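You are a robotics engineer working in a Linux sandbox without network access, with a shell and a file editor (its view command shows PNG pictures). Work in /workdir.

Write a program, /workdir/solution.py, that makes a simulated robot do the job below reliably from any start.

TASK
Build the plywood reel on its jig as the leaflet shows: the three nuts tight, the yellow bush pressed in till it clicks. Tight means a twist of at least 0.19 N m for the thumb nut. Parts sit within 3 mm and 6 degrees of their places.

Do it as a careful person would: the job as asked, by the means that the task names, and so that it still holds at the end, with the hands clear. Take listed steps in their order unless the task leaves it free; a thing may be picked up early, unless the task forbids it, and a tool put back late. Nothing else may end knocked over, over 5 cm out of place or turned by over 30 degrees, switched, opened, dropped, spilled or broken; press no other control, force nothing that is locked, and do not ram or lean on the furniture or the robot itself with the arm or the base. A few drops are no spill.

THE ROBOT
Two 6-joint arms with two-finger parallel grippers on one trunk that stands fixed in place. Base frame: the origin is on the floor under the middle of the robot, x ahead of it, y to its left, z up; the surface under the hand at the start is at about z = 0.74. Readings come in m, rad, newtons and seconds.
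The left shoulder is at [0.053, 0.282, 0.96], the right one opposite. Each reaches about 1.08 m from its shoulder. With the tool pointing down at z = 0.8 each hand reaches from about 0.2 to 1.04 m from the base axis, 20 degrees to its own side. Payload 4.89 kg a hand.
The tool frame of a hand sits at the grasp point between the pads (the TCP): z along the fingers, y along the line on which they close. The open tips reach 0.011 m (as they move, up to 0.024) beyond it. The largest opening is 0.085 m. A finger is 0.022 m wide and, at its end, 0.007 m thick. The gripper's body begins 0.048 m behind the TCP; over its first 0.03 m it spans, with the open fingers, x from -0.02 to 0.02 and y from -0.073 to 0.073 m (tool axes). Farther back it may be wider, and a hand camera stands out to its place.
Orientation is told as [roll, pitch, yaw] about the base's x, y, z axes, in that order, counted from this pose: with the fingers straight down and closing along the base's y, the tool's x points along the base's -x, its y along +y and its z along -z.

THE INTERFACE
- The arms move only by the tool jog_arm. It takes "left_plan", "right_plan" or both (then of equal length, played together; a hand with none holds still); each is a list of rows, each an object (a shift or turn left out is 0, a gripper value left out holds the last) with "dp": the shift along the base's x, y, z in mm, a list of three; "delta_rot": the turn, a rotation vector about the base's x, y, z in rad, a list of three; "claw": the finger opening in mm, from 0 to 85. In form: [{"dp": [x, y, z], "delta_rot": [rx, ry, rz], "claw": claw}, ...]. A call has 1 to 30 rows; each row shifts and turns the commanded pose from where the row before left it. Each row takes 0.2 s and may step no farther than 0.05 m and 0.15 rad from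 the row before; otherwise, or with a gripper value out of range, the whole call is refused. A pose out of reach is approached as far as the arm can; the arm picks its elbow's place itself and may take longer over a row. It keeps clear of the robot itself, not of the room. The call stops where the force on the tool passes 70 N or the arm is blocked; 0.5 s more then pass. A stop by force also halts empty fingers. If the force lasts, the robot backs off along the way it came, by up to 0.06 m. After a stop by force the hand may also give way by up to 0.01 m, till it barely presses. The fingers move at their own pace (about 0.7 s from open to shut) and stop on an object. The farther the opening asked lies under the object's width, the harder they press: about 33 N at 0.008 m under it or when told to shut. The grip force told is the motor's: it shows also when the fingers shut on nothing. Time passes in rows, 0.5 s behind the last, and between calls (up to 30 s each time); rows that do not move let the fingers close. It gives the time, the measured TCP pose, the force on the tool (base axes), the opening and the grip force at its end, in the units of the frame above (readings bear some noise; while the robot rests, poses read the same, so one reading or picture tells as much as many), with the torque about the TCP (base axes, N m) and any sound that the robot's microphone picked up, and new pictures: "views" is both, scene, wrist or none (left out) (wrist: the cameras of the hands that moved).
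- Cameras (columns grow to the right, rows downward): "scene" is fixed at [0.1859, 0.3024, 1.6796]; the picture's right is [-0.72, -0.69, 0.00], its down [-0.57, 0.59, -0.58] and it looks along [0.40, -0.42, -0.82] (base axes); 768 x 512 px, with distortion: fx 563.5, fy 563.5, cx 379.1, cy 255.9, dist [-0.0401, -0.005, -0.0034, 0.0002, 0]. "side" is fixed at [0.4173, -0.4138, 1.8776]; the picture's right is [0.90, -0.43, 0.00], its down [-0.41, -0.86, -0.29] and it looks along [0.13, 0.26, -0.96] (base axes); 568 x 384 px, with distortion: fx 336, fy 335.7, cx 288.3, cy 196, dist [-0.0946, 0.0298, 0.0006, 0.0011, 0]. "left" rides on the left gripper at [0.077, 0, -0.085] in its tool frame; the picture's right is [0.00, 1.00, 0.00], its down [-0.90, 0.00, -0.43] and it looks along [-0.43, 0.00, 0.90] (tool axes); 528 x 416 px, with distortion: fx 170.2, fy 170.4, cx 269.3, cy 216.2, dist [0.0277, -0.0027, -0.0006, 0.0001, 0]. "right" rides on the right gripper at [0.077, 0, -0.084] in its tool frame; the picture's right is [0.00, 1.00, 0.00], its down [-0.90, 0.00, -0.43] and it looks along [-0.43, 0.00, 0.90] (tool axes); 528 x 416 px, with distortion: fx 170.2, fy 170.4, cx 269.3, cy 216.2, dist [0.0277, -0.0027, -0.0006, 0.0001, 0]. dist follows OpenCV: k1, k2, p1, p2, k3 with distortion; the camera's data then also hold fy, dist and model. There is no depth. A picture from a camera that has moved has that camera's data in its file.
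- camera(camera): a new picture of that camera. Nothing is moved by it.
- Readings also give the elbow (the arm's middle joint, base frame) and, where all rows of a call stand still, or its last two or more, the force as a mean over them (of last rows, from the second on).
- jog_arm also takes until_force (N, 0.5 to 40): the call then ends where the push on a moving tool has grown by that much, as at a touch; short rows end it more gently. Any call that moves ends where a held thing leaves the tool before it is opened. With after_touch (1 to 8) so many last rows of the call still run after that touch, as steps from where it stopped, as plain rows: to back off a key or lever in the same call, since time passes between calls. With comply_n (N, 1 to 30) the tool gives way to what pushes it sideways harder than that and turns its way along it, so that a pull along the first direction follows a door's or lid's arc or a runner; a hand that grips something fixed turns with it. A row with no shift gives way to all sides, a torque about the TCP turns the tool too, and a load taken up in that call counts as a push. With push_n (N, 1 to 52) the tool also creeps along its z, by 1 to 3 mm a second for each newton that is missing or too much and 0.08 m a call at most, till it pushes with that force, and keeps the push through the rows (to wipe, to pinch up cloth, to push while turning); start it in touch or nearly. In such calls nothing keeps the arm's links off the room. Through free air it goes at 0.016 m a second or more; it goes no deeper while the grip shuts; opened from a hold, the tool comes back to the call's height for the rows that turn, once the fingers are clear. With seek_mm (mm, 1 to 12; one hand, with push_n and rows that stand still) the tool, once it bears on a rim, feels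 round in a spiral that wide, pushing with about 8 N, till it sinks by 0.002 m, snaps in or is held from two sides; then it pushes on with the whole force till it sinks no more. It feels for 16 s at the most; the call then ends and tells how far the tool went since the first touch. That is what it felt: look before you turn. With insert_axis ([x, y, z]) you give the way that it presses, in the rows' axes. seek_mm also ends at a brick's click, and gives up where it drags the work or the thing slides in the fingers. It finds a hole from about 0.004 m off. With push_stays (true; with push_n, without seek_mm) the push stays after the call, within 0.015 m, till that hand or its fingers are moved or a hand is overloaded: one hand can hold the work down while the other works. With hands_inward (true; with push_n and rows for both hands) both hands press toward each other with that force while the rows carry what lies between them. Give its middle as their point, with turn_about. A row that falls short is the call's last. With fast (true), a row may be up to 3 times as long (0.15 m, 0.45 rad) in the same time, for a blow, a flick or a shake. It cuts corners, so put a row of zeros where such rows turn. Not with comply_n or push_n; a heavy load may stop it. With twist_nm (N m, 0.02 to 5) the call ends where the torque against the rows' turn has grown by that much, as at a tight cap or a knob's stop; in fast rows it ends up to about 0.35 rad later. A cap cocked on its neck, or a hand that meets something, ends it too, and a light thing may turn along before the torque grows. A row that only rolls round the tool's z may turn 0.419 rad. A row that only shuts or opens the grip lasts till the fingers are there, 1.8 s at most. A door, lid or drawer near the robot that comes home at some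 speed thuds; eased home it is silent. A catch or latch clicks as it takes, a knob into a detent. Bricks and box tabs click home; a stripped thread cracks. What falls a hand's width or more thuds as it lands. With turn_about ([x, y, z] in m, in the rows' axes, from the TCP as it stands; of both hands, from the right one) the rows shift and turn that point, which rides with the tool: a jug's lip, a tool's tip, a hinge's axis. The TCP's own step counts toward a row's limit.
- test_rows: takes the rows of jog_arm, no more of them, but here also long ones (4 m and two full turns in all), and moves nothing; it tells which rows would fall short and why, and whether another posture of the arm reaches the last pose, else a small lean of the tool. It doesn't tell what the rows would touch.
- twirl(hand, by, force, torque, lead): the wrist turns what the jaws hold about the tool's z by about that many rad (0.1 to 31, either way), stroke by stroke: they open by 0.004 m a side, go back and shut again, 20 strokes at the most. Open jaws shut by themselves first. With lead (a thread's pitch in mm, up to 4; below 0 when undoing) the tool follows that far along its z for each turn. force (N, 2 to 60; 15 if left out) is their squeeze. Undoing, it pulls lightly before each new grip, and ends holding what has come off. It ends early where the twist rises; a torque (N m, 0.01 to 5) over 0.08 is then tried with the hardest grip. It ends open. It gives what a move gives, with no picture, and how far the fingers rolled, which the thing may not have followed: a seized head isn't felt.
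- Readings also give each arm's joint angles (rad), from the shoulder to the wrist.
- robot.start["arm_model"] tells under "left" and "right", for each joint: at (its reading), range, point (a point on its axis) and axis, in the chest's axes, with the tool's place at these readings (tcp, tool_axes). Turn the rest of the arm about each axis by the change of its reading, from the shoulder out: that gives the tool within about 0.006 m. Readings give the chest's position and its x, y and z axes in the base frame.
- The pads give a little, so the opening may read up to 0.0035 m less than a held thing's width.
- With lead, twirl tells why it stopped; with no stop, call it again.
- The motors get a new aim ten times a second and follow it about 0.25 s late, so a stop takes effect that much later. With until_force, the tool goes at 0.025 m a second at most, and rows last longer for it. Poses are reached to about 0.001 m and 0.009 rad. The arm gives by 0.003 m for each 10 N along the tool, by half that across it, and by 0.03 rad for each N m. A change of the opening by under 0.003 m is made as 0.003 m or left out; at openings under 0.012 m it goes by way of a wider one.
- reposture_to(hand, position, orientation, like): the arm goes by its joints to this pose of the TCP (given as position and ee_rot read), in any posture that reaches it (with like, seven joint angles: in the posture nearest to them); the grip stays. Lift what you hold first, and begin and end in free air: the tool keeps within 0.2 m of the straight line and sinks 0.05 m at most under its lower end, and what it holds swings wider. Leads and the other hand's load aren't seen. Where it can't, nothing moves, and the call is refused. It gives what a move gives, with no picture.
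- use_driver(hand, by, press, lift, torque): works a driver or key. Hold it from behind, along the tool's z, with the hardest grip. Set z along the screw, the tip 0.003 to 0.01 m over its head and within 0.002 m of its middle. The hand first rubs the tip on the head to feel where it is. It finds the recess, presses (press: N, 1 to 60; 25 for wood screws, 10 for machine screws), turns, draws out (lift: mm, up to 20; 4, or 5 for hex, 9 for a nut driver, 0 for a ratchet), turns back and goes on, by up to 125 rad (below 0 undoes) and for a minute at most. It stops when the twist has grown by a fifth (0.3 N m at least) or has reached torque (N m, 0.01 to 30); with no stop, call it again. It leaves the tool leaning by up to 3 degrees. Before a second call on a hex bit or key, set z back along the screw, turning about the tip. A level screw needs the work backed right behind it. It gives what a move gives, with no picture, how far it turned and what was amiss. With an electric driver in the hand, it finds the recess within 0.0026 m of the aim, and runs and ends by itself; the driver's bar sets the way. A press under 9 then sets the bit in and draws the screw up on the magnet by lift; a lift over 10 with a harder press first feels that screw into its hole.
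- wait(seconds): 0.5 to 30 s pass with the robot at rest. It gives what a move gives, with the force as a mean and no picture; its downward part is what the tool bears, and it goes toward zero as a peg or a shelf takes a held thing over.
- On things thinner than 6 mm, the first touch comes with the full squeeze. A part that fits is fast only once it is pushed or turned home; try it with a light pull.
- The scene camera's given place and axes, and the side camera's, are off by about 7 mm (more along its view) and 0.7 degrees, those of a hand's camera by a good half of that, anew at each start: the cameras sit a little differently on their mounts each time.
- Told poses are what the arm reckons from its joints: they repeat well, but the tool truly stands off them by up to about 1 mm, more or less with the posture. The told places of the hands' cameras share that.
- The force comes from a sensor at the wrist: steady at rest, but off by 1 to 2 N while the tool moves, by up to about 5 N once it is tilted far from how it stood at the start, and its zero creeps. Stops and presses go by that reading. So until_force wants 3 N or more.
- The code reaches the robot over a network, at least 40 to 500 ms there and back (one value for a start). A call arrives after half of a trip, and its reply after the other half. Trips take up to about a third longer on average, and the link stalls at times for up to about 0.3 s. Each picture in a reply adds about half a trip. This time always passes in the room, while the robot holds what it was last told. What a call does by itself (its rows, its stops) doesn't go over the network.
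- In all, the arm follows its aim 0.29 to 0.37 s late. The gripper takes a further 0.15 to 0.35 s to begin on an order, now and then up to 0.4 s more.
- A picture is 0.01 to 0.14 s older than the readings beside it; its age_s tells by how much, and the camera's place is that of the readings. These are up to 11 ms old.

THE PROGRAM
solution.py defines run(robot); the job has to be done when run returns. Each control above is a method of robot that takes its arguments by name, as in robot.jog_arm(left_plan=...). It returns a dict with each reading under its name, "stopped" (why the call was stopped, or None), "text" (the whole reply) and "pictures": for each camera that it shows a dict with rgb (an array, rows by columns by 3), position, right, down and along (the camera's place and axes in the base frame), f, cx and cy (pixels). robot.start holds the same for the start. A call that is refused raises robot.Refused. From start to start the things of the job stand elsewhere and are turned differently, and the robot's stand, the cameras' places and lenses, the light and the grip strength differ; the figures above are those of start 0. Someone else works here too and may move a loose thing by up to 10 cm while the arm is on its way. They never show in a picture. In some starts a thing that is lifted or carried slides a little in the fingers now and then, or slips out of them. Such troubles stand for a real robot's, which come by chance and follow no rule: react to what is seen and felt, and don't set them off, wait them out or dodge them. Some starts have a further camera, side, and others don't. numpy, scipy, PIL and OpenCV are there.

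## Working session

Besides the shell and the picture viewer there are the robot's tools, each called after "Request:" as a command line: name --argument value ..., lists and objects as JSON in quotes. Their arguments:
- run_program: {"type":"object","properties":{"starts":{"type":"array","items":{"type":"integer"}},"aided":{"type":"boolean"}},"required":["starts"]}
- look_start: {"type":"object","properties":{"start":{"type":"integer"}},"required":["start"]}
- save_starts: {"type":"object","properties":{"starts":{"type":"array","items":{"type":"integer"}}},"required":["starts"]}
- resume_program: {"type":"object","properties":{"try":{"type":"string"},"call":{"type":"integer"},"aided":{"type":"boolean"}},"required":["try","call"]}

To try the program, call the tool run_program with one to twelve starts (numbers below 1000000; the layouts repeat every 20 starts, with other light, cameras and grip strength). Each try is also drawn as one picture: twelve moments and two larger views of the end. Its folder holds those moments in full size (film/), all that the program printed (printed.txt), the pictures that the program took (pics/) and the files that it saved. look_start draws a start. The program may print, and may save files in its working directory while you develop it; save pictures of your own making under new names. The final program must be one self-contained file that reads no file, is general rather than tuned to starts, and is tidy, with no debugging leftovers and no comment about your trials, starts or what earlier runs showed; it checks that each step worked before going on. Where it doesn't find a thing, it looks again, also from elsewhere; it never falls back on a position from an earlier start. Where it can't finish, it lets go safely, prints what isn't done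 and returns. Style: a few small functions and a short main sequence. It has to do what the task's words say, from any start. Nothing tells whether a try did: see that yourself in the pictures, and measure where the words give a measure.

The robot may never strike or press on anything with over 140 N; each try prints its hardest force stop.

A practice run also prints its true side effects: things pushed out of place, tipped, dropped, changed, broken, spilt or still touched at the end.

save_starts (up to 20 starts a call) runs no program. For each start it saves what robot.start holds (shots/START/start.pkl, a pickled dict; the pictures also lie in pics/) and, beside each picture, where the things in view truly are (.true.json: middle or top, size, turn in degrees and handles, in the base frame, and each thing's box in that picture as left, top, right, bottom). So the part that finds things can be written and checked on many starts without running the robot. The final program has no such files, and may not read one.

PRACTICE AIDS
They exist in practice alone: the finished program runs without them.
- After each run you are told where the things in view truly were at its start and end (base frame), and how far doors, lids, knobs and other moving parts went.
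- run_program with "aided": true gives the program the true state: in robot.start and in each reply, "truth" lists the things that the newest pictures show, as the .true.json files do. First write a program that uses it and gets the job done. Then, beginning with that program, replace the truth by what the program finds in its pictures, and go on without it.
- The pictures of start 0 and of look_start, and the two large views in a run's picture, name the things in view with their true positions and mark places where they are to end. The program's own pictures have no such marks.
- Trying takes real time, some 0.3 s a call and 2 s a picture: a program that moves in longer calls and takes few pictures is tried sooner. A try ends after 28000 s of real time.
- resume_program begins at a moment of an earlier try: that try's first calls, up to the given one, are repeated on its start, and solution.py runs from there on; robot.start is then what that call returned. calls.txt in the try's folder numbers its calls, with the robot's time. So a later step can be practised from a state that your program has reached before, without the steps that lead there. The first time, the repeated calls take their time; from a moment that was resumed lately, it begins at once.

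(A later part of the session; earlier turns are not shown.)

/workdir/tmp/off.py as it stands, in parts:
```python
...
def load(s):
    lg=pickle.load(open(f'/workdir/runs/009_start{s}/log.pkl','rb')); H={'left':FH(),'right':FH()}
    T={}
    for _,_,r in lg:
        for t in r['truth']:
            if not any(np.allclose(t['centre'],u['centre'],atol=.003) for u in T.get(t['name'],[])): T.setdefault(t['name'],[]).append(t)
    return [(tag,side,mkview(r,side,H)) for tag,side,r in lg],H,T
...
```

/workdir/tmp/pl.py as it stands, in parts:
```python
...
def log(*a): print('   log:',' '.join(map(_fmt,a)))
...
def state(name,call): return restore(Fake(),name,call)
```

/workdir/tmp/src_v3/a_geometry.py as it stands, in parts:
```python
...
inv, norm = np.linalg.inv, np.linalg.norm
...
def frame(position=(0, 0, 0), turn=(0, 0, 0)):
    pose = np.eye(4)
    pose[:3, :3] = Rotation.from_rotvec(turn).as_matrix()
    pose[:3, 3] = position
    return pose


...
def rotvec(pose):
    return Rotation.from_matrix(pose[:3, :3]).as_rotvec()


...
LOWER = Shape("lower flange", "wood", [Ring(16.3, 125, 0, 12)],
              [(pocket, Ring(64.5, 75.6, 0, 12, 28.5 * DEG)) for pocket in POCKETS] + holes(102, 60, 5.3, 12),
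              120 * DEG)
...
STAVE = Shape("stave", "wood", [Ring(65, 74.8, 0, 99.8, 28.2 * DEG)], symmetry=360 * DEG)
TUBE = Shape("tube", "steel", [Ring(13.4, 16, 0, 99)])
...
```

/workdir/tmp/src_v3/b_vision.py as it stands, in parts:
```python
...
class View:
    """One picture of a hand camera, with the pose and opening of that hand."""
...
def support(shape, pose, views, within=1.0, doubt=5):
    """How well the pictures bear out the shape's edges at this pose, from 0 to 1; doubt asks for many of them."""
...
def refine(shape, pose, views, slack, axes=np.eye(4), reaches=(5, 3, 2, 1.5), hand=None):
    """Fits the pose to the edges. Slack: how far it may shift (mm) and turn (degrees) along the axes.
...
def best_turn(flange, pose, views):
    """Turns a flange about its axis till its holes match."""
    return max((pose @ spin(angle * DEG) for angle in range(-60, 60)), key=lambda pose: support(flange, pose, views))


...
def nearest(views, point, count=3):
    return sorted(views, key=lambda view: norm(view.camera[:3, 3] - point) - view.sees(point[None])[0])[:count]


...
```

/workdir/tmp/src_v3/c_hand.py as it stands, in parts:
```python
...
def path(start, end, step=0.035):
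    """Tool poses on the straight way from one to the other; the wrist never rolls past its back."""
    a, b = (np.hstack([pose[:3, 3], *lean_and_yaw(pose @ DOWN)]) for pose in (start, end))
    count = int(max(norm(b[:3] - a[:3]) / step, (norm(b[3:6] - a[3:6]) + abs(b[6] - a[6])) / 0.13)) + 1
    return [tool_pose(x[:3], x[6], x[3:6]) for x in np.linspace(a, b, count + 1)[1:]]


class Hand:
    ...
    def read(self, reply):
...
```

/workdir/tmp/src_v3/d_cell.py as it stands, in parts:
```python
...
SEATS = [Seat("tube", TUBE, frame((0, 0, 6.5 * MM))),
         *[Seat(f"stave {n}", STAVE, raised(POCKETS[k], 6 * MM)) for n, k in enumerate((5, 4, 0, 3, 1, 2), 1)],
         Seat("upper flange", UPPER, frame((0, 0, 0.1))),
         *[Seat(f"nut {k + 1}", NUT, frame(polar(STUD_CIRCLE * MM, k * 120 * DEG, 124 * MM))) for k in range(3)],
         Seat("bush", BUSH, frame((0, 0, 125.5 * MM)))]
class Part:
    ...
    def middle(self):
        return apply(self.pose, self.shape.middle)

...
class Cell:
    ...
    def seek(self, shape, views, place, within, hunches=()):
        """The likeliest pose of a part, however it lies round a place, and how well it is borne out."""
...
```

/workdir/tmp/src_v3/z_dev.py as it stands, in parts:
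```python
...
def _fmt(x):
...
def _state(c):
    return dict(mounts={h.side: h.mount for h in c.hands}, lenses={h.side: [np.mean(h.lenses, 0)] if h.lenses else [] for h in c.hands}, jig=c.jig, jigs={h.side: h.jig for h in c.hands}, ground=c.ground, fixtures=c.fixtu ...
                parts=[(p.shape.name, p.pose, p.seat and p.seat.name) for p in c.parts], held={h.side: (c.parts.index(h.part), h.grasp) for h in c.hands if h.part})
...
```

View /workdir/tmp/m.png

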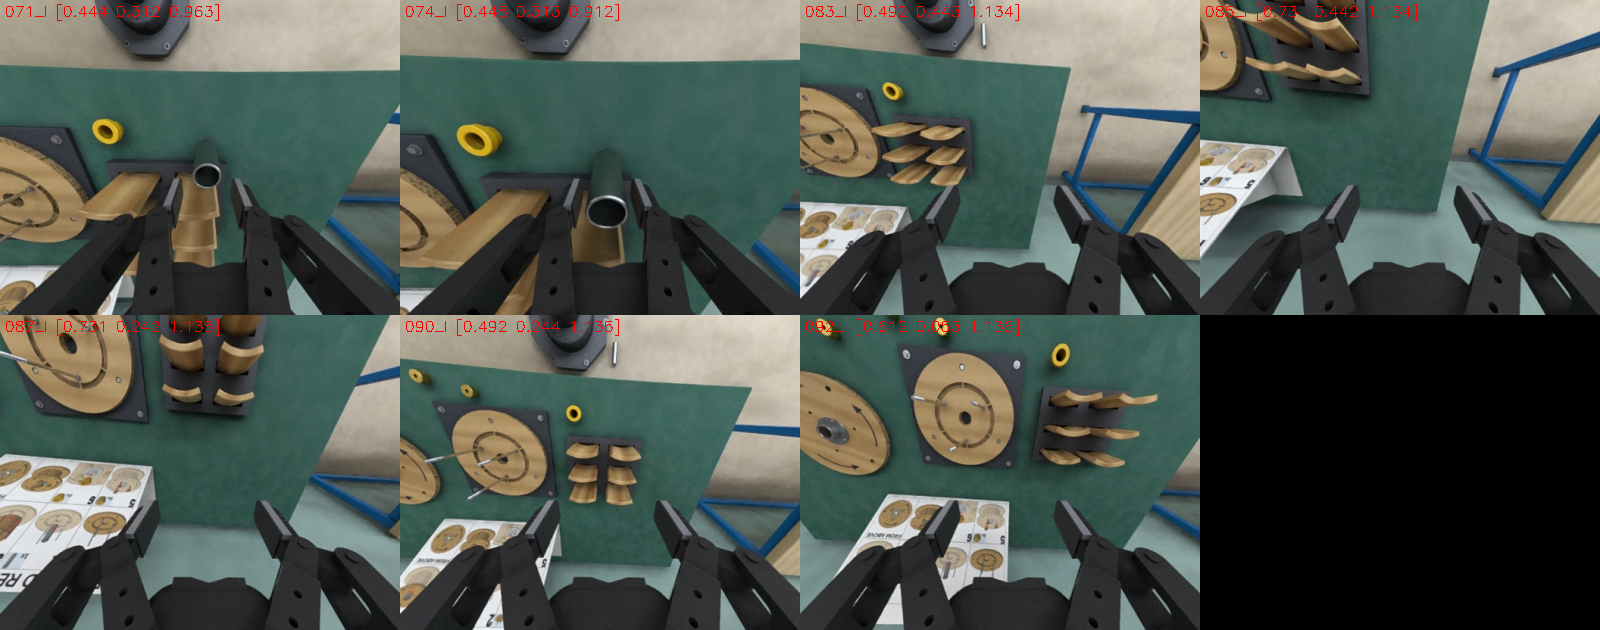

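```bash
cd /workdir; python3 - <<'E'
import glob,os,json
out=[]
for f in sorted(glob.glob('/workdir/runs/033_start177/pics/*t.json'),key=lambda f:int(os.path.basename(f).split('_')[0])):
    j=json.load(open(f))
    out.append('%s(%.2f %.2f %.2f)'%(os.path.basename(f)[:5],*j['position']))
print(' '.join(out[20:]))
E
cat src/e_plans.py
```

```text
070_l(0.49 0.40 0.96) 073_l(0.49 0.40 0.91) 080_l(0.55 -0.05 0.97) 083_l(0.55 -0.05 0.94) 085_l(0.55 -0.05 0.94) 087_l(0.55 -0.05 0.94) 094_l(0.55 -0.05 0.98) 097_l(0.70 0.12 0.97) 101_l(0.70 0.12 0.92) 109_l(0.49 0.44 1.13) 111_l(0.73 0.44 1.13) 114_l(0.73 0.24 1.14) 116_l(0.49 0.24 1.13) 118_l(0.61 0.05 1.13) 124_r(0.49 -0.45 1.13) 126_r(0.73 -0.45 1.14) 128_r(0.73 -0.25 1.14) 131_r(0.49 -0.25 1.14) 133_r(0.61 -0.06 1.14) 139_l(0.89 0.09 1.03) 143_l(0.79 0.15 0.99) 145_l(0.69 0.09 0.99) 147_l(0.70 -0.04 0.99) 149_l(0.81 -0.08 0.99) 153_l(0.64 0.12 0.97) 156_l(0.64 0.12 0.92) 161_l(0.66 -0.16 0.97) 165_l(0.65 -0.15 0.96) 167_l(0.65 -0.15 0.96) 171_l(0.65 -0.15 0.98) 175_l(0.58 0.12 0.97) 179_l(0.57 0.12 0.92) 186_l(0.51 0.45 1.13) 188_l(0.75 0.45 1.13) 191_l(0.75 0.25 1.13) 193_l(0.51 0.25 1.13) 195_l(0.63 0.06 1.13) 200_r(0.50 -0.48 1.14) 203_r(0.75 -0.47 1.14) 205_r(0.75 -0.27 1.14) 207_r(0.51 -0.28 1.14) 209_r(0.62 -0.08 1.14) 213_r(0.67 0.11 0.99) 216_r(0.56 0.05 1.04) 218_r(0.57 -0.07 1.03) 221_r(0.68 -0.12 1.01) 224_r(0.76 -0.06 1.04) 230_l(0.70 0.22 0.97) 233_l(0.70 0.22 0.92) 239_l(0.55 -0.13 0.97) 242_l(0.55 -0.12 0.94) 246_l(0.55 -0.12 0.98) 251_l(0.64 0.37 0.97) 254_l(0.64 0.37 0.92) 259_l(0.66 0.06 0.97) 262_l(0.66 0.06 0.97) 265_l(0.66 0.06 0.97) 272_l(0.47 0.46 0.95) 276_l(0.48 0.46 0.96) 279_l(0.46 0.43 1.14) 281_l(0.70 0.43 1.13) 283_l(0.70 0.23 1.13) 285_l(0.46 0.23 1.13) 287_l(0.58 0.04 1.13) 293_r(0.46 -0.40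 1.14) 295_r(0.70 -0.40 1.14) 297_r(0.70 -0.20 1.14) 299_r(0.46 -0.20 1.14) 301_r(0.58 -0.01 1.14) 305_r(0.58 0.37 0.97) 308_r(0.57 0.37 0.92) 313_r(0.66 0.06 0.97) 316_r(0.66 0.06 0.97) 319_r(0.66 0.06 0.97) 326_r(0.48 -0.26 0.95) 330_r(0.48 -0.26 0.97) 335_l(0.50 0.45 1.14) 337_l(0.74 0.45 1.14) 339_l(0.74 0.25 1.14) 341_l(0.50 0.25 1.13) 343_l(0.62 0.06 1.13) 349_r(0.50 -0.47 1.13) 351_r(0.74 -0.47 1.14) 353_r(0.74 -0.27 1.14) 355_r(0.50 -0.27 1.14) 357_r(0.62 -0.08 1.14) 360_r(0.47 -0.26 0.96) 364_r(0.47 -0.26 0.91) 369_r(0.66 0.06 0.98) 372_r(0.66 0.06 0.97) 375_r(0.66 0.06 0.97) 381_r(0.47 -0.26 0.95) 386_r(0.47 -0.26 0.97) 391_l(0.48 0.44 1.13) 393_l(0.72 0.44 1.13) 395_l(0.72 0.24 1.13) 397_l(0.48 0.24 1.13) 399_l(0.60 0.05 1.13) 404_r(0.48 -0.43 1.14) 406_r(0.71 -0.43 1.14) 408_r(0.72 -0.23 1.14) 410_r(0.48 -0.23 1.14) 413_r(0.60 -0.04 1.14) 418_l(0.47 -0.26 0.96) 421_l(0.47 -0.26 0.91) 427_l(0.66 0.06 0.97) 430_l(0.66 0.06 0.97) 433_l(0.65 0.06 0.97)


# ---------------------------------------------------------------- planning

# The hand, its pose in the part's frame, the width between its pads, and the pose that the part is taken to.
Plan = namedtuple("Plan", "cost hand grasp width goal")

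# Lines along a part (radius, angle, foot, top) on whose two sides the pads can hold it: how wide it is
# there, at which yaws they close, and how far askew they may be.
Line = namedtuple("Line", "radius angle foot top width yaws skews", defaults=[range(0, 360, 30), [0]])
LINES = {UPPER: [Line(0, 0, 20, 37.5, 35)], TUBE: [Line(0, 0, 0, 99, 32)], NUT: [Line(0, 0, 9.5, 21, 24.5)],
         BUSH: [Line(0, 0, 14, 25, 35.5), Line(0, 0, 0, 14, 26)],
         STAVE: [Line(65.9, 0, 0, 99.8, 70.7, (0, 180), (-16, -8, 0, 8, 16)),
                 *[Line(69.5, angle, 0, 99.8, 11, (90, 270)) for angle in (-21, 0, 21)]]}


def grasps(shape):
    """Tool poses in the part's frame, along its axis, from which it can be put into its seat."""
    yaws = (-90, 90) if shape is STAVE else range(-180, 180, 15)
    return [tool_pose(np.multiply(HANDLING[shape].point, MM), yaw * DEG) for yaw in yaws]


@cache
def holds(shape):
    """All ways to hold a part: (tool pose in its frame, width, how weak the hold is)."""
    found = []
    for line in LINES[shape]:
        tip, boxes, enough = fingertip(line.width), gripper(line.width + 4), min(9, 0.6 * (line.top - line.foot))
        sides = grid([0], [-line.width / 2, line.width / 2], np.arange(line.foot, line.top + 0.1)) * MM
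        for z, yaw, skew, pitch, depth in grid(spread(0, shape.height / MM, 24, 4), line.yaws, line.skews,
                                               range(0, 360, 15), (-3, -1, 1, 3, 5, 8, 13)):
            axis = frame(polar(line.radius * MM, line.angle * DEG), (line.angle + yaw) * DEG * UP)
            grasp = backed(frame(z * MM * UP, skew * DEG * UP) @ frame(turn=(0, pitch * DEG, 0)), (tip - depth) * MM)
            across, _, along = apply(inv(grasp), sides).T / MM
            lengths = ((abs(across) < 10) & (along < tip - 1) & (along > tip - 25)).reshape(2, -1).sum(1)
            if lengths.min() >= 4 and lengths.max() >= enough and gap(boxes, axis @ grasp, shape.cloud) > 1.5 * MM:
                bite = depth * abs(np.sin(pitch * DEG)) + 11 * abs(np.cos(pitch * DEG))  # of the pad's deepest corner
                weakness = 20 / lengths.mean() + abs(skew) / 20 + ramp(depth, 6, -3) + 3 * ramp(bite, 8, -1)
                found.append((axis @ grasp, line.width, weakness))
    return found


def standoff(shape, grasp):
    """How far back from a grasp the fingertips are well clear of the part."""
    x, y, z = apply(inv(grasp), shape.cloud).T
    return 0.04 - z[(abs(x) < 0.015) & (abs(y) < 0.045)].min()


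def lean_cost(tool, width):
    """How awkward a tool pose is by its lean and by its nearness to the table."""
    lean = np.arccos(np.clip(-tool[2, 2], -1, 1))
    room = table_gap(gripper(width), tool) if lean < 80 * DEG else -1
    return 1.5 * lean ** 2 + ramp(room, 4 * MM, 0) if room > 0 else np.inf


def cost(hand, tool, width, points):
    """How awkward it is to grip at this tool pose, to come to it along the tool's axis and to leave it upward."""
    leaning = lean_cost(tool, width)
    if leaning == np.inf or hand.crosses(tool):
        return np.inf
    if not all(map(hand.reaches, (tool, backed(tool, 0.012), hand.in_reach(backed(tool, 0.06))))):
        return np.inf
    around, boxes = near(points, tool[:3, 3], 0.4), gripper(width + 12)
    room = gap(gripper(width), tool, around) + 1 * MM
    for pose in tool, backed(tool, 0.02), backed(tool, 0.04), raised(tool, 0.03), raised(tool, 0.07):
        room = min(room, gap(boxes, pose, around))
        if room < 1 * MM:
            return np.inf
    if wrist_gap(hand, tool, around) < 15 * MM:
        return np.inf
    snags = sum(norm(snag[:3, 3] - tool[:3, 3]) < 0.06 and norm(rotvec(inv(snag) @ tool)) < 0.3 for snag in hand.snags)
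    return (leaning + snags + 3 * ramp(room, 10 * MM, 0) + abs(lean_and_yaw(tool @ DOWN)[1])
            + norm(tool[:3, 3] - hand.shoulder))


def cheapest(plans):
    return sorted((plan for plan in plans if plan.cost < np.inf), key=lambda plan: plan.cost)


def plan_mount(cell, part, start, goal):
    """The ways to take a part from a pose straight to its seat, the best first."""
    shape, width, points = part.shape, HANDLING[part.shape].width, cell.obstacles(part)
    goals = [goal @ spin(angle) for angle in np.arange(0, 2 * np.pi - 0.01, shape.symmetry or 15 * DEG)]
    plans = []
    for hand in cell.hands:
        picks = cheapest(Plan(cost(hand, start @ grasp, width, points), hand, grasp, width, None)
                         for grasp in grasps(shape))
        plans += [pick._replace(cost=pick.cost + cost(hand, goal @ pick.grasp, width, points), goal=goal)
                  for pick in picks[:None if shape.symmetry else 1] for goal in goals]
    return cheapest(plans)


def plan_rest(cell, part, picks, rests):
    """For each free spot, the best way to put a part there in one of some resting poses; the best first."""
    points = cell.obstacles(part)
    ways = cheapest(pick._replace(cost=pick.cost + lean_cost(rest @ pick.grasp, pick.width), goal=rest)
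                    for pick in picks for rest in rests)
    ways = [way for k, way in enumerate(ways) if k in (0, 1, 3, 7, 15, 30, 60, 120)]
    plans = []
    for spot in cell.free_spots(part):
        goals = [(way, frame(spot, yaw * DEG * UP) @ way.goal) for way in ways for yaw in range(0, 360, 30)]
        plans += cheapest(way._replace(cost=way.cost + cost(way.hand, goal @ way.grasp, way.width, points), goal=goal)
                          for way, goal in goals)[:1]
    return cheapest(plans)


def on_end(shape):
    return [resting(shape, tip) for tip in ((0, np.pi) if shape.reversible else (0,))]


def plan_move(cell, part, goal=None):
    """A way to stand a part on a free spot, from which it can go to the goal if there is one.

    Where one grip cannot get it upright, it is laid on its side.
    """
    shape, points = part.shape, cell.obstacles(part)
    if not shape.symmetry:
        part.pose = part.pose @ spin(np.arctan2(part.pose[2, 1], part.pose[2, 0]))
    picks = cheapest(Plan(cost(hand, part.pose @ grasp, width, points) + weakness, hand, grasp, width, None)
                     for grasp, width, weakness in holds(shape) for hand in cell.hands)
    plans = plan_rest(cell, part, picks, on_end(shape))
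    log("plan_move", shape.name, part.middle, len(picks), len(plans))  # dev
    if not plans and part.pose[2, 2] < 0.9:
        rolls = range(0, 360, 180 if shape.symmetry else 30)
        sides = [resting(shape, np.pi / 2) @ spin(roll * DEG) for roll in rolls]
        plans, goal = plan_rest(cell, part, picks, sides), None
    useful = (plan for plan in plans if goal is None or plan_mount(cell, part, shape.righted(plan.goal), goal))
    return next(useful, None)


def plan_shove(cell, part):
    """The ways to push a part into free room with shut fingers, the best first; these go from grasp to goal."""
    points, cloud, pushes = cell.obstacles(part), part.cloud, []
    foot = cloud[:, 2].min()
    room = cell.room(points[points[:, 2] > foot + 4 * MM], 0.01)
    for angle, share, length in grid(np.arange(24) * 15 * DEG, np.linspace(-0.75, 0.75, 7), (0.04, 0.07, 0.1)):
        ahead, aside, _ = apply(spin(-angle), cloud - part.middle).T
        side = share * abs(aside).max()
        back, other = sorted(ahead[abs(aside - side - half) < 7 * MM].min(initial=0) for half in (-7 * MM, 7 * MM))
        contact = frame([*part.middle[:2], foot + (fingertip(2) + 4) * MM], angle * UP) @ frame((back, side, 0))
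        turn = -length * side / (np.mean(ahead ** 2 + aside ** 2) + back ** 2 + side ** 2)  # as friction lets it swing
        moves = [contact @ frame((k * length, 0, 0), k * turn * UP) @ inv(contact) for k in (0.3, 0.6, 1)]
        rooms = np.array([room[on_chart(apply(move, cloud))] for move in moves])
        merit = rooms[-1].clip(0, 0.04).mean() + 10 * rooms.clip(-1, 0).mean() - 0.02 * length - 0.5 * (other - back)
        for hand, yaw in product(cell.hands, (0, np.pi)):
            tool, goal = (contact @ tool_pose((x, 0, 0), yaw) for x in (-0.02, length - 0.011))
            pushes.append(Plan(-1000 * merit + cost(hand, tool, 2, np.vstack([points, cloud])), hand, tool, 2, goal))
    return (push for push in cheapest(pushes)
            if all(cost(push.hand, tool, 2, points) < np.inf for tool in path(push.grasp, push.goal, 0.015)))
```

```bash
cd /workdir; cat > tmp/fq.py <<'E'
# sheet of chosen pictures: fq.py RUN cols size n n n
import sys,glob,os,json,cv2,numpy as np
run,cols,size=sys.argv[1],int(sys.argv[2]),int(sys.argv[3]); ims=[]
crop='crop' in sys.argv
for n in [int(a) for a in sys.argv[4:] if a.isdigit()]:
    f=glob.glob(f'/workdir/runs/{run}/pics/{n:03d}_*t.png')[0]
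    j=json.load(open(f[:-3]+'json')); im=cv2.imread(f)
    if crop: im=im[60:330,100:443]
    im=cv2.resize(im,(size,size*416//528),interpolation=cv2.INTER_CUBIC)
    cv2.putText(im,'%s %s'%(os.path.basename(f)[:5],np.round(j['position'],3)),(4,16),0,.5,(0,0,255),1); ims.append(im)
while len(ims)%cols: ims.append(np.zeros_like(ims[0]))
cv2.imwrite('/workdir/tmp/m.png',np.vstack([np.hstack(ims[i:i+cols]) for i in range(0,len(ims),cols)]))
E
python3 tmp/fq.py 033_start177 3 520 147 216 221 224 259 265 313 319 427 crop
```

```text
(no output)
```

View /workdir/tmp/m.png

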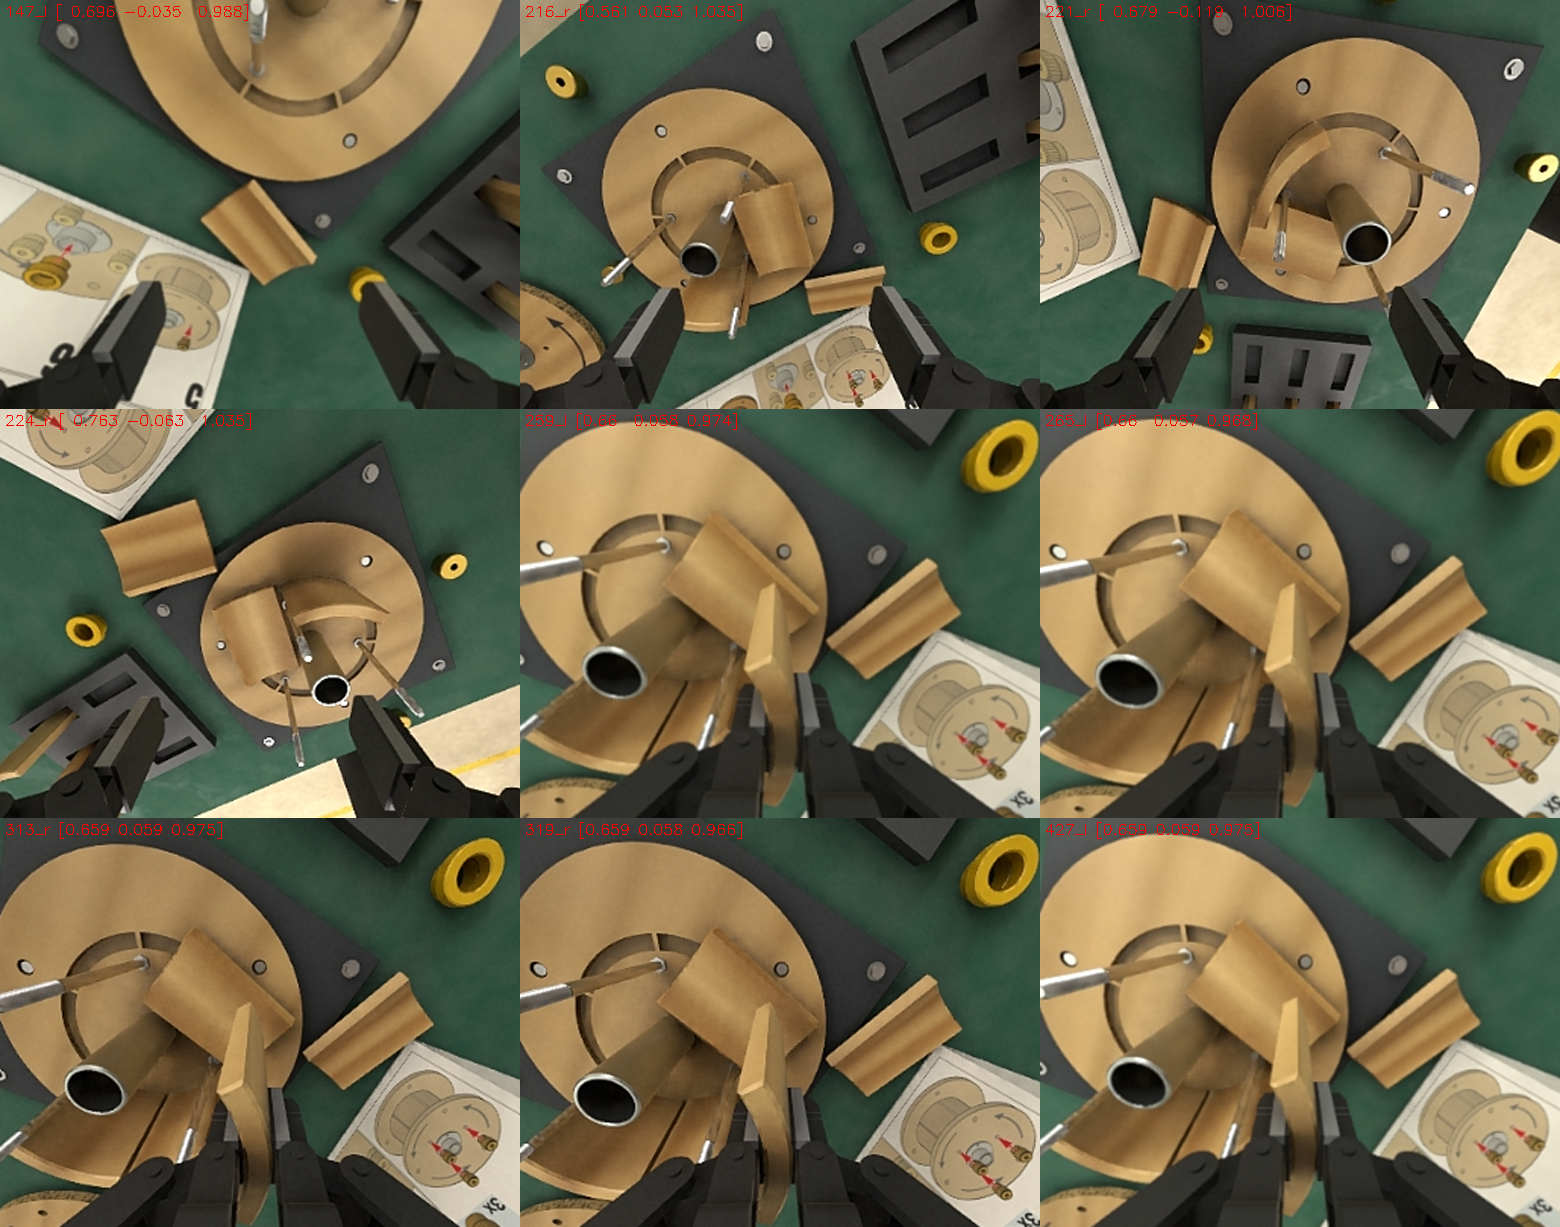

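```bash
cd /workdir; cat tmp/t_res.py; cat tmp/resume.json; echo; cat tmp/pl.py; cat src/z_dev.py; cat build.py; awk '{printf "%s:%s ", $1, $2}' runs/033_start177/calls.txt | cut -c1-2600
```

```text
def _dev(robot):
    import json
    _, name, call, lost = min(json.load(open("/workdir/tmp/resume.json")), key=lambda r: abs(r[0] - robot.start["time"]))
    cell = restore(robot, name, call)
    for p in cell.parts:
        if p.seat and p.shape is STAVE and any(q.shape is UPPER and q.seat for q in cell.parts): p.rounds = 1
    troubles = (Retry, robot.Refused)
    for h in cell.hands: h.part = None
    if lost:
        cell.take_stock(np.array(lost))
    try:
        build(cell, troubles)
    except GiveUp as r:
        print("Stopped:", r)
    print([f"{step.__name__} {seat.name}" for step, seat in steps_left(cell)])
[[742.6, "023_start140", 253, null], [690.7, "023_start142", 333, null], [770.9, "023_start143", 354, null]]
# offline planner helper: cell=state(run,call)
exec(open('/workdir/tmp/off.py').read())
import os; os.makedirs('/tmp/pl',exist_ok=True); os.chdir('/tmp/pl')
def run(robot): pass
exec(open('/workdir/src/z_dev.py').read())
def log(*a): print('   log:',' '.join(map(_fmt,a)))
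class Fake:
    Refused=RuntimeError
    def __init__(s): s.start={}
def state(name,call): return restore(Fake(),name,call)


# ---------------------------------------------------------------- dev
import pickle, traceback, time as _time
_LOG, _CALLS, _NOW = [], [], [0.0]
def _fmt(x):
    if isinstance(x, np.ndarray) and x.shape == (4, 4):
        return "<%s|%s>" % (" ".join("%.1f" % v for v in x[:3, 3] * 1000), " ".join("%.1f" % v for v in rotvec(x) / DEG))
    if isinstance(x, np.ndarray):
        return "[" + " ".join("%.3f" % v if abs(x).max() < 1.2 and len(x) == 3 else "%.1f" % v for v in x) + "]"
    if isinstance(x, (list, tuple)):
        return "(" + " ".join(map(_fmt, x)) + ")"
    if isinstance(x, (float, np.floating)):
        return "%.2f" % x
    return str(x)
def log(*a):
    _LOG.append("#%d t%.0f " % (len(_CALLS), _NOW[0]) + " ".join(map(_fmt, a)))
    with open("log.txt", "a") as f: f.write(_LOG[-1] + "\n")
    if _CELL: _SNAP[len(_CALLS)] = _state(_CELL[-1])
_SNAP = {}
def _state(c):
    return dict(mounts={h.side: h.mount for h in c.hands}, lenses={h.side: [np.mean(h.lenses, 0)] if h.lenses else [] for h in c.hands}, jig=c.jig, jigs={h.side: h.jig for h in c.hands}, ground=c.ground, fixtures=c.fixtures,
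                parts=[(p.shape.name, p.pose, p.seat and p.seat.name) for p in c.parts], held={h.side: (c.parts.index(h.part), h.grasp) for h in c.hands if h.part})
def restore(robot, name, call=None):
    d = pickle.load(open("/workdir/runs/" + name + "/log.pkl", "rb"))
    st = d["state"] if call is None or "snaps" not in d else d["snaps"][max(k for k in d["snaps"] if k <= call)]
    robot.start = {**pickle.load(open("/workdir/shots/0/start.pkl", "rb")), **d.get("start", {}), **robot.start}
    c = Cell(robot); c.jig, c.ground, c.fixtures = st["jig"], st["ground"], st["fixtures"]
    c.fixtures[abs(c.fixtures[:, 2] - .76) < 1e-6, 2] = .758
    sh = {s.name: s for s in HANDLING}; se = {s.name: s for s in SEATS}
    for n, pose, seat in st["parts"]:
        p = Part(sh[n], pose); p.seat = seat and se.get(seat, Seat(seat, None, None)); c.parts.append(p)
    for h in c.hands:
        h.jig = st.get("jigs", {}).get(h.side, c.jig)
        h.mount, h.lenses = st["mounts"][h.side], list(st["lenses"][h.side])
        if h.side in st.get("held", {}): h.part, h.grasp = c.parts[st["held"][h.side][0]], st["held"][h.side][1]
    return c
class _Spy:
    def __init__(s, robot): s.r, s.start, s.Refused = robot, robot.start, robot.Refused
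    def __getattr__(s, name):
        def call(**kw):
            rep = getattr(s.r, name)(**kw)
            slim = {k: v for k, v in rep.items() if k != "pictures"}
            slim["pictures"] = {c: {k: v for k, v in p.items() if k != "rgb"} for c, p in (rep.get("pictures") or {}).items()}
            _CALLS.append((name, kw, slim)); _NOW[0] = rep.get("time", _NOW[0])
            return rep
        return call
_run, _Cell, _CELL = run, Cell, []
class Cell(_Cell):
    def __init__(s, robot): _Cell.__init__(s, robot); _CELL.append(s)
def run(robot):
    t0 = _time.time()
    try:
        (_dev if "_dev" in globals() else _run)(_Spy(robot))
    except Exception:
        log("CRASH", traceback.format_exc()[-900:]); print(_LOG[-1][-300:])
    finally:
        pickle.dump(dict(calls=_CALLS, state=_state(_CELL[-1]), snaps=_SNAP, start={k: v for k, v in robot.start.items() if k in ("arm_model", "chest position", "truth")}), open("log.pkl", "wb"))
        print("retries", sum("RETRY" in l for l in _LOG), "real %.0f s" % (_time.time() - t0))
import sys, glob
final = 'final' in sys.argv
text = ''.join(open(f).read() for f in sorted(glob.glob('/workdir/src/[a-y]_*.py')))
if final:
    text = ''.join(l for l in text.splitlines(True) if not l.rstrip().endswith('# dev'))
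else:
    text += open('/workdir/src/z_dev.py').read()
    for f in sys.argv[1:]: text += open(f).read()
compile(text, 'solution.py', 'exec')
open('/workdir/solution.py', 'w').write(text); print(len(text.splitlines()), 'lines')
1:3.6 2:4.8 3:5.9 4:7.1 5:8.1 6:10.5 7:11.5 8:14.4 9:16.3 10:18.7 11:19.7 12:21.9 13:22.9 14:24.0 15:28.2 16:30.2 17:31.2 18:32.1 19:34.4 20:35.4 21:37.5 22:38.4 23:40.7 24:41.7 25:44.0 26:44.9 27:58.8 28:60.1 29:61.1 30:62.6 31:64.0 32:64.9 33:69.2 34:70.2 35:71.2 36:78.1 37:79.1 38:83.2 39:87.2 40:91.8 41:93.2 42:94.2 43:95.6 44:97.0 45:98.0 46:102.2 47:103.2 48:104.2 49:111.2 50:112.1 51:146.1 52:147.4 53:148.4 54:149.5 55:152.0 56:152.9 57:155.2 58:158.1 59:162.4 60:165.0 61:166.0 62:168.5 63:169.5 64:170.5 65:171.5 66:172.5 67:173.5 68:174.5 69:175.8 70:193.2 71:195.6 72:196.8 73:197.7 74:201.3 75:202.3 76:203.3 77:204.3 78:206.7 79:207.7 80:209.6 81:212.7 82:215.1 83:216.7 84:217.9 85:222.0 86:222.9 87:225.3 88:226.2 89:228.3 90:229.3 91:231.6 92:232.6 93:234.9 94:235.8 95:237.0 96:241.1 97:243.2 98:244.1 99:245.1 100:247.4 101:248.4 102:250.5 103:251.5 104:253.8 105:254.8 106:257.1 107:258.1 108:281.2 109:285.1 110:290.3 111:292.1 112:293.0 113:295.6 114:296.8 115:297.8 116:300.6 117:301.5 118:304.3 119:305.3 120:308.0 121:309.0 122:327.8 123:328.7 124:329.7 125:330.8 126:333.2 127:334.2 128:335.9 129:338.9 130:341.6 131:343.4 132:344.3 133:345.9 134:346.9 135:347.9 136:348.9 137:349.8 138:351.1 139:352.7 140:353.7 141:354.6 142:356.1 143:358.7 144:360.1 145:361.0 146:362.1 147:364.6 148:365.6 149:367.4 150:370.3 151:373.1 152:375.0 153:376.1 154:380.2 155:381.2 156:383.8 157:384.7 158:387.0 159:388.0 160:390.3 161:391.3 162:393.7 163:394.7 164:395.9 165:399.9 166:401.9 167:402.9 168:403.9 169:406.2 170:407.2 171:409.3 172:410.2 173:412.6 174:413.5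 175:416.0 176:417.0 177:443.4 178:445.4 179:446.4 180:447.8 181:450.3 182:451.3 183:454.1 184:455.1 185:457.9 186:459.1 187:460.0 188:461.2 189:463.4 190:464.4 191:496.0 192:500.8 193:504.2 194:506.6 195:507.6 196:508.6 197:511.1 198:512.1 199:513.7 200:517.5 201:520.9 202:522.6 203:523.6 204:526.1 205:527.1 206:528.0 207:529.3 208:530.9 209:532.0 210:533.0 211:546.3 212:549.6 213:550.8 214:551.8 215:552.8 216:555.3 217:556.3 218:557.9 219:560.8 220:563.5 221:565.1 222:566.0 223:568.5 224:569.5 225:570.5 226:572.9 227:573.8 228:574.8 229:577.1 230:578.1 231:582.0 232:585.8 233:587.5 234:588.5 235:591.4 236:593.0 237:594.2 238:595.2 239:597.1 240:598.9 241:599.9 242:602.1 243:603.1 244:605.2 245:606.1 246:608.5 247:609.4 248:611.7 249:612.7 250:613.8 251:618.1 252:620.1 253:621.1 254:622.0 255:624.4 256:625.3 257:628.3 258:629.3 259:632.5 260:633.5 261:635.8 262:636.9 263:651.0 264:653.1 265:654.1 266:655.2 267:657.6 268:658.6 269:660.5 270:663.4 271:666.2 272:667.8 273:668.7 274:671.4 275:672.3 276:673.
```

```bash
cd /workdir; cat src/a_geometry.py
```

```text
"""Builds the plywood reel on its jig: tube, six staves, upper flange, three nuts, bush.

Parts are found with the hand cameras by fitting their edges. Poses are 4 x 4 matrices in
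the base frame, in metres; the sizes of parts and gripper are written in millimetres.
"""
from collections import Counter, namedtuple
from contextlib import suppress
from copy import copy
from functools import cache, partial
from itertools import product

import cv2
import numpy as np
from scipy.spatial import KDTree
from scipy.spatial.transform import Rotation

MM = 0.001
DEG = np.pi / 180
TABLE = 0.74
UP = np.array([0.0, 0.0, 1.0])
RANDOM = np.random.default_rng(0)
inv, norm = np.linalg.inv, np.linalg.norm


# ---------------------------------------------------------------- poses and shapes

def frame(position=(0, 0, 0), turn=(0, 0, 0)):
    pose = np.eye(4)
    pose[:3, :3] = Rotation.from_rotvec(turn).as_matrix()
    pose[:3, 3] = position
    return pose


def spin(angle):
    return frame(turn=(0, 0, angle))


def apply(pose, points):
    return np.asarray(points) @ pose[:3, :3].T + pose[:3, 3]


def rotvec(pose):
    return Rotation.from_matrix(pose[:3, :3]).as_rotvec()


def polar(radius, angle, z=0.0):
    return np.stack(np.broadcast_arrays(radius * np.cos(angle), radius * np.sin(angle), z), -1)


def spread(low, high, step, least=1):
    """The middles of equal pieces of a span."""
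    count = max(least, round((high - low) / step))
    return low + (np.arange(count) + 0.5) * (high - low) / count


def grid(*axes):
    return np.stack(np.meshgrid(*axes, indexing="ij"), -1).reshape(-1, len(axes))


def block(low, high, step=5 * MM):
    return grid(*[np.linspace(a, b, int(np.ceil((b - a) / step)) + 1) for a, b in zip(low, high)])


Ring = namedtuple("Ring", "inner outer foot top half", defaults=[np.pi])


def outline(ring, z, face):
    """Edge samples round one flat face of a ring: point, that face's normal, the wall's normal."""
    for radius, side in (ring.inner, -1), (ring.outer, 1):
        if radius:
            angle = spread(-ring.half, ring.half, np.sqrt(0.5 / radius), 12)
            yield polar(radius * MM, angle, z * MM), face * UP, polar(side, angle)
    for side in (-1, 1) if ring.half < np.pi else ():
        radii = spread(ring.inner + 1, ring.outer - 1, 2) * MM
        yield polar(radii, side * ring.half, z * MM), face * UP, polar(1, side * (ring.half + np.pi / 2))


def uprights(ring):
    """Edge samples along a ring's walls: its corners, and facets that show as its silhouette."""
    z = spread(ring.foot + 1, ring.top - 1, np.sqrt(ring.top - ring.foot) / 2) * MM
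    for angle in spread(-ring.half, ring.half, 10 * DEG):
        yield polar(ring.outer * MM, angle, z), polar(1, angle - 5 * DEG), polar(1, angle + 5 * DEG)
    for side in (-1, 1) if ring.half < np.pi else ():
        for radius, wall in (ring.inner, -1), (ring.outer, 1):
            angle = side * ring.half
            yield polar(radius * MM, angle, z), polar(wall, angle), polar(1, angle + side * np.pi / 2)


class Shape:
    """A solid made of rings about its z axis, with cuts (pose, ring) let into its top face."""

    def __init__(self, name, colour, rings, cuts=(), symmetry=0.0):
        self.name, self.colour, self.rings, self.symmetry = name, colour, rings, symmetry
        edges = [edge for ring in rings for edge in
                 (*outline(ring, ring.top, 1), *outline(ring, ring.foot, -1), *uprights(ring))]
        solid = sum(len(edge[0]) for edge in edges)
        edges += [(apply(pose, point), face, -wall @ pose[:3, :3].T)
                  for pose, ring in cuts for point, face, wall in outline(ring, ring.top, 1)]
        point, face, wall = edges = np.hstack([np.broadcast_arrays(*edge) for edge in edges])
        covered = self.contains(point + 0.5 * MM * (face - wall)) & (face[:, 2] != 0)
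        hollow = (np.arange(len(point)) >= solid) | ((point * wall).sum(1) < 0) & (rings[0].half == np.pi)
        (self.point, self.face, self.wall), self.hollow = edges[:, ~covered], hollow[~covered]
        self.smooth = (self.face * self.wall).sum(1) > 0.9
        self.along = np.cross(self.face, self.wall)
        self.along /= norm(self.along, axis=1, keepdims=True)
        self.cloud = np.vstack([
            polar(radius * MM, np.linspace(-ring.half, ring.half, int(radius * ring.half / 2) + 2), z * MM)
            for ring in rings
            for radius in np.linspace(ring.inner, ring.outer, int((ring.outer - ring.inner) / 5) + 2)
            for z in np.linspace(ring.foot, ring.top, int((ring.top - ring.foot) / 7) + 2)])
        self.box = np.array([self.cloud.min(0), self.cloud.max(0)])
        self.middle = self.box.mean(0)
        self.height = self.box[1, 2]
        self.widest = max(rings, key=lambda ring: ring.outer)
        self.flip = frame((0, 0, (self.widest.foot + self.widest.top) * MM), (np.pi, 0, 0))
        self.reversible = len(rings) == 1

    def righted(self, pose):
        """The same pose, with the upper end counted as the top if both ends are alike."""
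        return pose @ self.flip if self.reversible and pose[2, 2] < 0 else pose

    def contains(self, points):
        x, y, z = np.moveaxis(points / MM, -1, 0)
        radius, angle = np.hypot(x, y), abs(np.arctan2(y, x))
        return np.any([(ring.inner < radius) & (radius < ring.outer) & (angle <= ring.half)
                       & (ring.foot < z) & (z < ring.top) for ring in self.rings], 0)

    def visible(self, eye):
        """Which edge samples show from an eye in the shape's frame, and which of their two faces do."""
        ray = eye - self.point
        ray /= norm(ray, axis=1, keepdims=True)
        face, wall = (self.face * ray).sum(1) > 0, (self.wall * ray).sum(1) > 0
        shown = np.flatnonzero(np.where(self.smooth, face != wall, face | wall))
        steps = np.geomspace(1, 90, 14)[:, None, None] * MM
        start = self.point[shown] + 0.3 * MM * (self.face[shown] + self.wall[shown])
        hidden = self.contains(start + steps * ray[shown]).any(0)
        shown = shown[~hidden & (face[shown] | ~self.hollow[shown])]
        return shown, face[shown], wall[shown]


def holes(radius, first, size, z):
    return [(frame(polar(radius * MM, (first + k * 120) * DEG)), Ring(0, size, 0, z)) for k in range(3)]


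STUD_CIRCLE = 56
POCKETS = [spin((30 + 60 * k) * DEG) for k in range(6)]
LOWER = Shape("lower flange", "wood", [Ring(16.3, 125, 0, 12)],
              [(pocket, Ring(64.5, 75.6, 0, 12, 28.5 * DEG)) for pocket in POCKETS] + holes(102, 60, 5.3, 12),
              120 * DEG)
UPPER = Shape("upper flange", "wood", [Ring(13.5, 125, 0, 18), Ring(13.5, 17.5, 18, 37.5)],
              holes(STUD_CIRCLE, 0, 3.6, 18) + holes(102, 60, 5.3, 18) + [(np.eye(4), Ring(0, 34.2, 0, 20))],
              120 * DEG)
STAVE = Shape("stave", "wood", [Ring(65, 74.8, 0, 99.8, 28.2 * DEG)], symmetry=360 * DEG)
TUBE = Shape("tube", "steel", [Ring(13.4, 16, 0, 99)])
NUT = Shape("nut", "brass", [Ring(3.3, 9.8, 0, 9.5), Ring(3.3, 12.2, 9.5, 21)])
BUSH = Shape("bush", "yellow", [Ring(10.2, 13.0, 0, 14), Ring(10.2, 17.8, 14, 25)])


def fingertip(opening):
    """How far the fingers reach beyond the TCP, in mm."""
    return np.sqrt(57.15 ** 2 - (opening / 2 - 5.3) ** 2) - 33.15


@cache
def gripper(opening):
    """Boxes (low corner, high corner) in the tool frame: fingers, body, plug, wrist, and last the camera."""
    gap, tip = opening / 2, fingertip(opening)
    finger = [((-11, gap, tip - 19), (11, gap + 7.5, tip)),
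              ((-11, gap, tip - 37), (11, gap + 11, tip - 19)),
              ((-14, gap + 2, tip - 45), (14, gap + 20, tip - 35)),
              ((-14, gap + 10, -52), (14, gap + 31, tip - 44)),
              ((-20, gap / 2 + 5, -52), (20, gap + 13, tip - 40)),
              ((-20, 7, -95), (20, 63 + opening / 8.5, -50))]
    boxes = finger + [((a, -e, c), (d, -b, f)) for (a, b, c), (d, e, f) in finger]
    boxes += [((-27, -42, -110), (20, 42, -58)), ((-59, -17, -127), (-18, 17, -81)), ((-39, -39, -170), (39, 39, -94)),
              ((-55, -55, -300), (55, 55, -170)), ((30, -22, -130), (102, 22, -75))]
    return np.array(boxes) * MM
```

```bash
cd /workdir; cat > tmp/s177.py <<'E'
exec(open('/workdir/tmp/pl.py').read())
import json
def fviews(name,H,a,b):
    out=[]
    for f in sorted(glob.glob(f'/workdir/runs/{name}/pics/*t.json'),key=lambda f:int(os.path.basename(f).split('_')[0])):
        bn=os.path.basename(f); n=int(bn.split('_')[0]); side=bn.split('_')[1][:-5]
        if not a<=n<=b: continue
        p=json.load(open(f)); p['rgb']=cv2.imread(f[:-4]+'png')[...,::-1].copy()
        told=frame(p['position'],Rotation.from_matrix(np.column_stack([p['right'],p['down'],p['along']])).as_rotvec())
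        h=H[side]; h.pose=told@inv(frame(h.lenses[0][:3,3],rotvec(h.lenses[0]))); h.opening=85
        v=View(p,told,h); v.n=n; out.append(v)
    return out
cell=state('023_start137',70); H={h.side:h for h in cell.hands}
for h in cell.hands: h.mount=np.eye(4)
V=fviews('033_start177',H,1,68)
for h in cell.hands:
    mine=[v for v in V if v.hand is h]; views=nearest(mine[:5],cell.jig[:3,3])+mine[5:9]
    level=(10,10,.01,.01,.01)
    pose=refine(LOWER,cell.jig,views,(*level,.01),reaches=(12,8,5,3,2),hand=h)
    pose=best_turn(LOWER,pose,views[-4:]); h.jig=refine(LOWER,pose,views,(*level,2),reaches=(2,1.5,1.5),hand=h)
    print(h.side,_fmt(h.mount),_fmt(h.jig),support(LOWER,h.jig,views))
print([(p.shape.name,_fmt(p.middle),p.seat and p.seat.name) for p in cell.parts])
cell.jig=H['left'].jig
# state after the second slip
st=[p for p in cell.parts if p.shape is STAVE]
for p in st:
    if p.middle[1]<.25: cell.parts.remove(p)
for p in cell.parts:
    if p.shape is TUBE: p.pose,p.seat=cell.jig@SEATS[0].place,SEATS[0]
p=Part(STAVE,cell.jig@SEATS[1].place); p.seat=SEATS[1]; cell.parts.append(p)
for place,(a,b) in ((np.array([.799,.032,.75]),(139,149)),(np.array([.664,-.004,.77]),(213,224))):
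    views=fviews('033_start177',H,a,b)
    part,q=cell.seek(STAVE,views,place,.06)
    print(_fmt(part.pose),_fmt(part.middle),q); cell.parts.append(part)
pickle.dump(dict(calls=[],state=_state(cell),start=pickle.load(open('/workdir/runs/023_start137/log.pkl','rb'))['start']),open('/workdir/tmp/s177.pkl','wb'))
E
time python3 tmp/s177.py; mkdir -p runs/900_start177; cp tmp/s177.pkl runs/900_start177/log.pkl
```

```text
left <-2.5 2.2 5.9|-0.3 0.2 -0.2> <624.6 -50.2 750.0|0.0 -0.0 -0.0> 0.9259917728471763
right <0.7 -1.7 2.6|-0.1 0.1 0.4> <624.1 -49.8 750.0|0.0 -0.0 0.0> 0.9376122951985549
[('upper flange', '[0.652 -0.433 0.758]', None), ('stave', '[0.697 0.196 0.792]', None), ('stave', '[0.697 0.296 0.791]', None), ('stave', '[0.573 0.295 0.791]', None), ('stave', '[0.573 0.197 0.791]', None), ('stave', '[0.635 0.195 0.792]', None), ('stave', '[0.634 0.295 0.791]', None), ('tube', '[0.626 -0.050 0.807]', None), ('bush', '[0.769 0.156 0.751]', None), ('nut', '[0.428 -0.466 0.750]', None), ('nut', '[0.623 -0.211 0.750]', None), ('nut', '[0.450 -0.102 0.750]', None)]
   log: best fit stave [0.792 0.031 0.751] 89.87 0.69 0.85
<822.4 74.7 814.8|74.3 74.2 -91.8> [0.792 0.031 0.751] 0.8499042433151757
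   log: best fit stave [0.663 -0.003 0.770] 89.66 0.46 0.59
<615.9 17.4 835.0|2.7 90.0 -16.3> [0.663 -0.003 0.770] 0.5881641572696973
real	0m40.597s
user	0m40.638s
sys	0m1.049s
```

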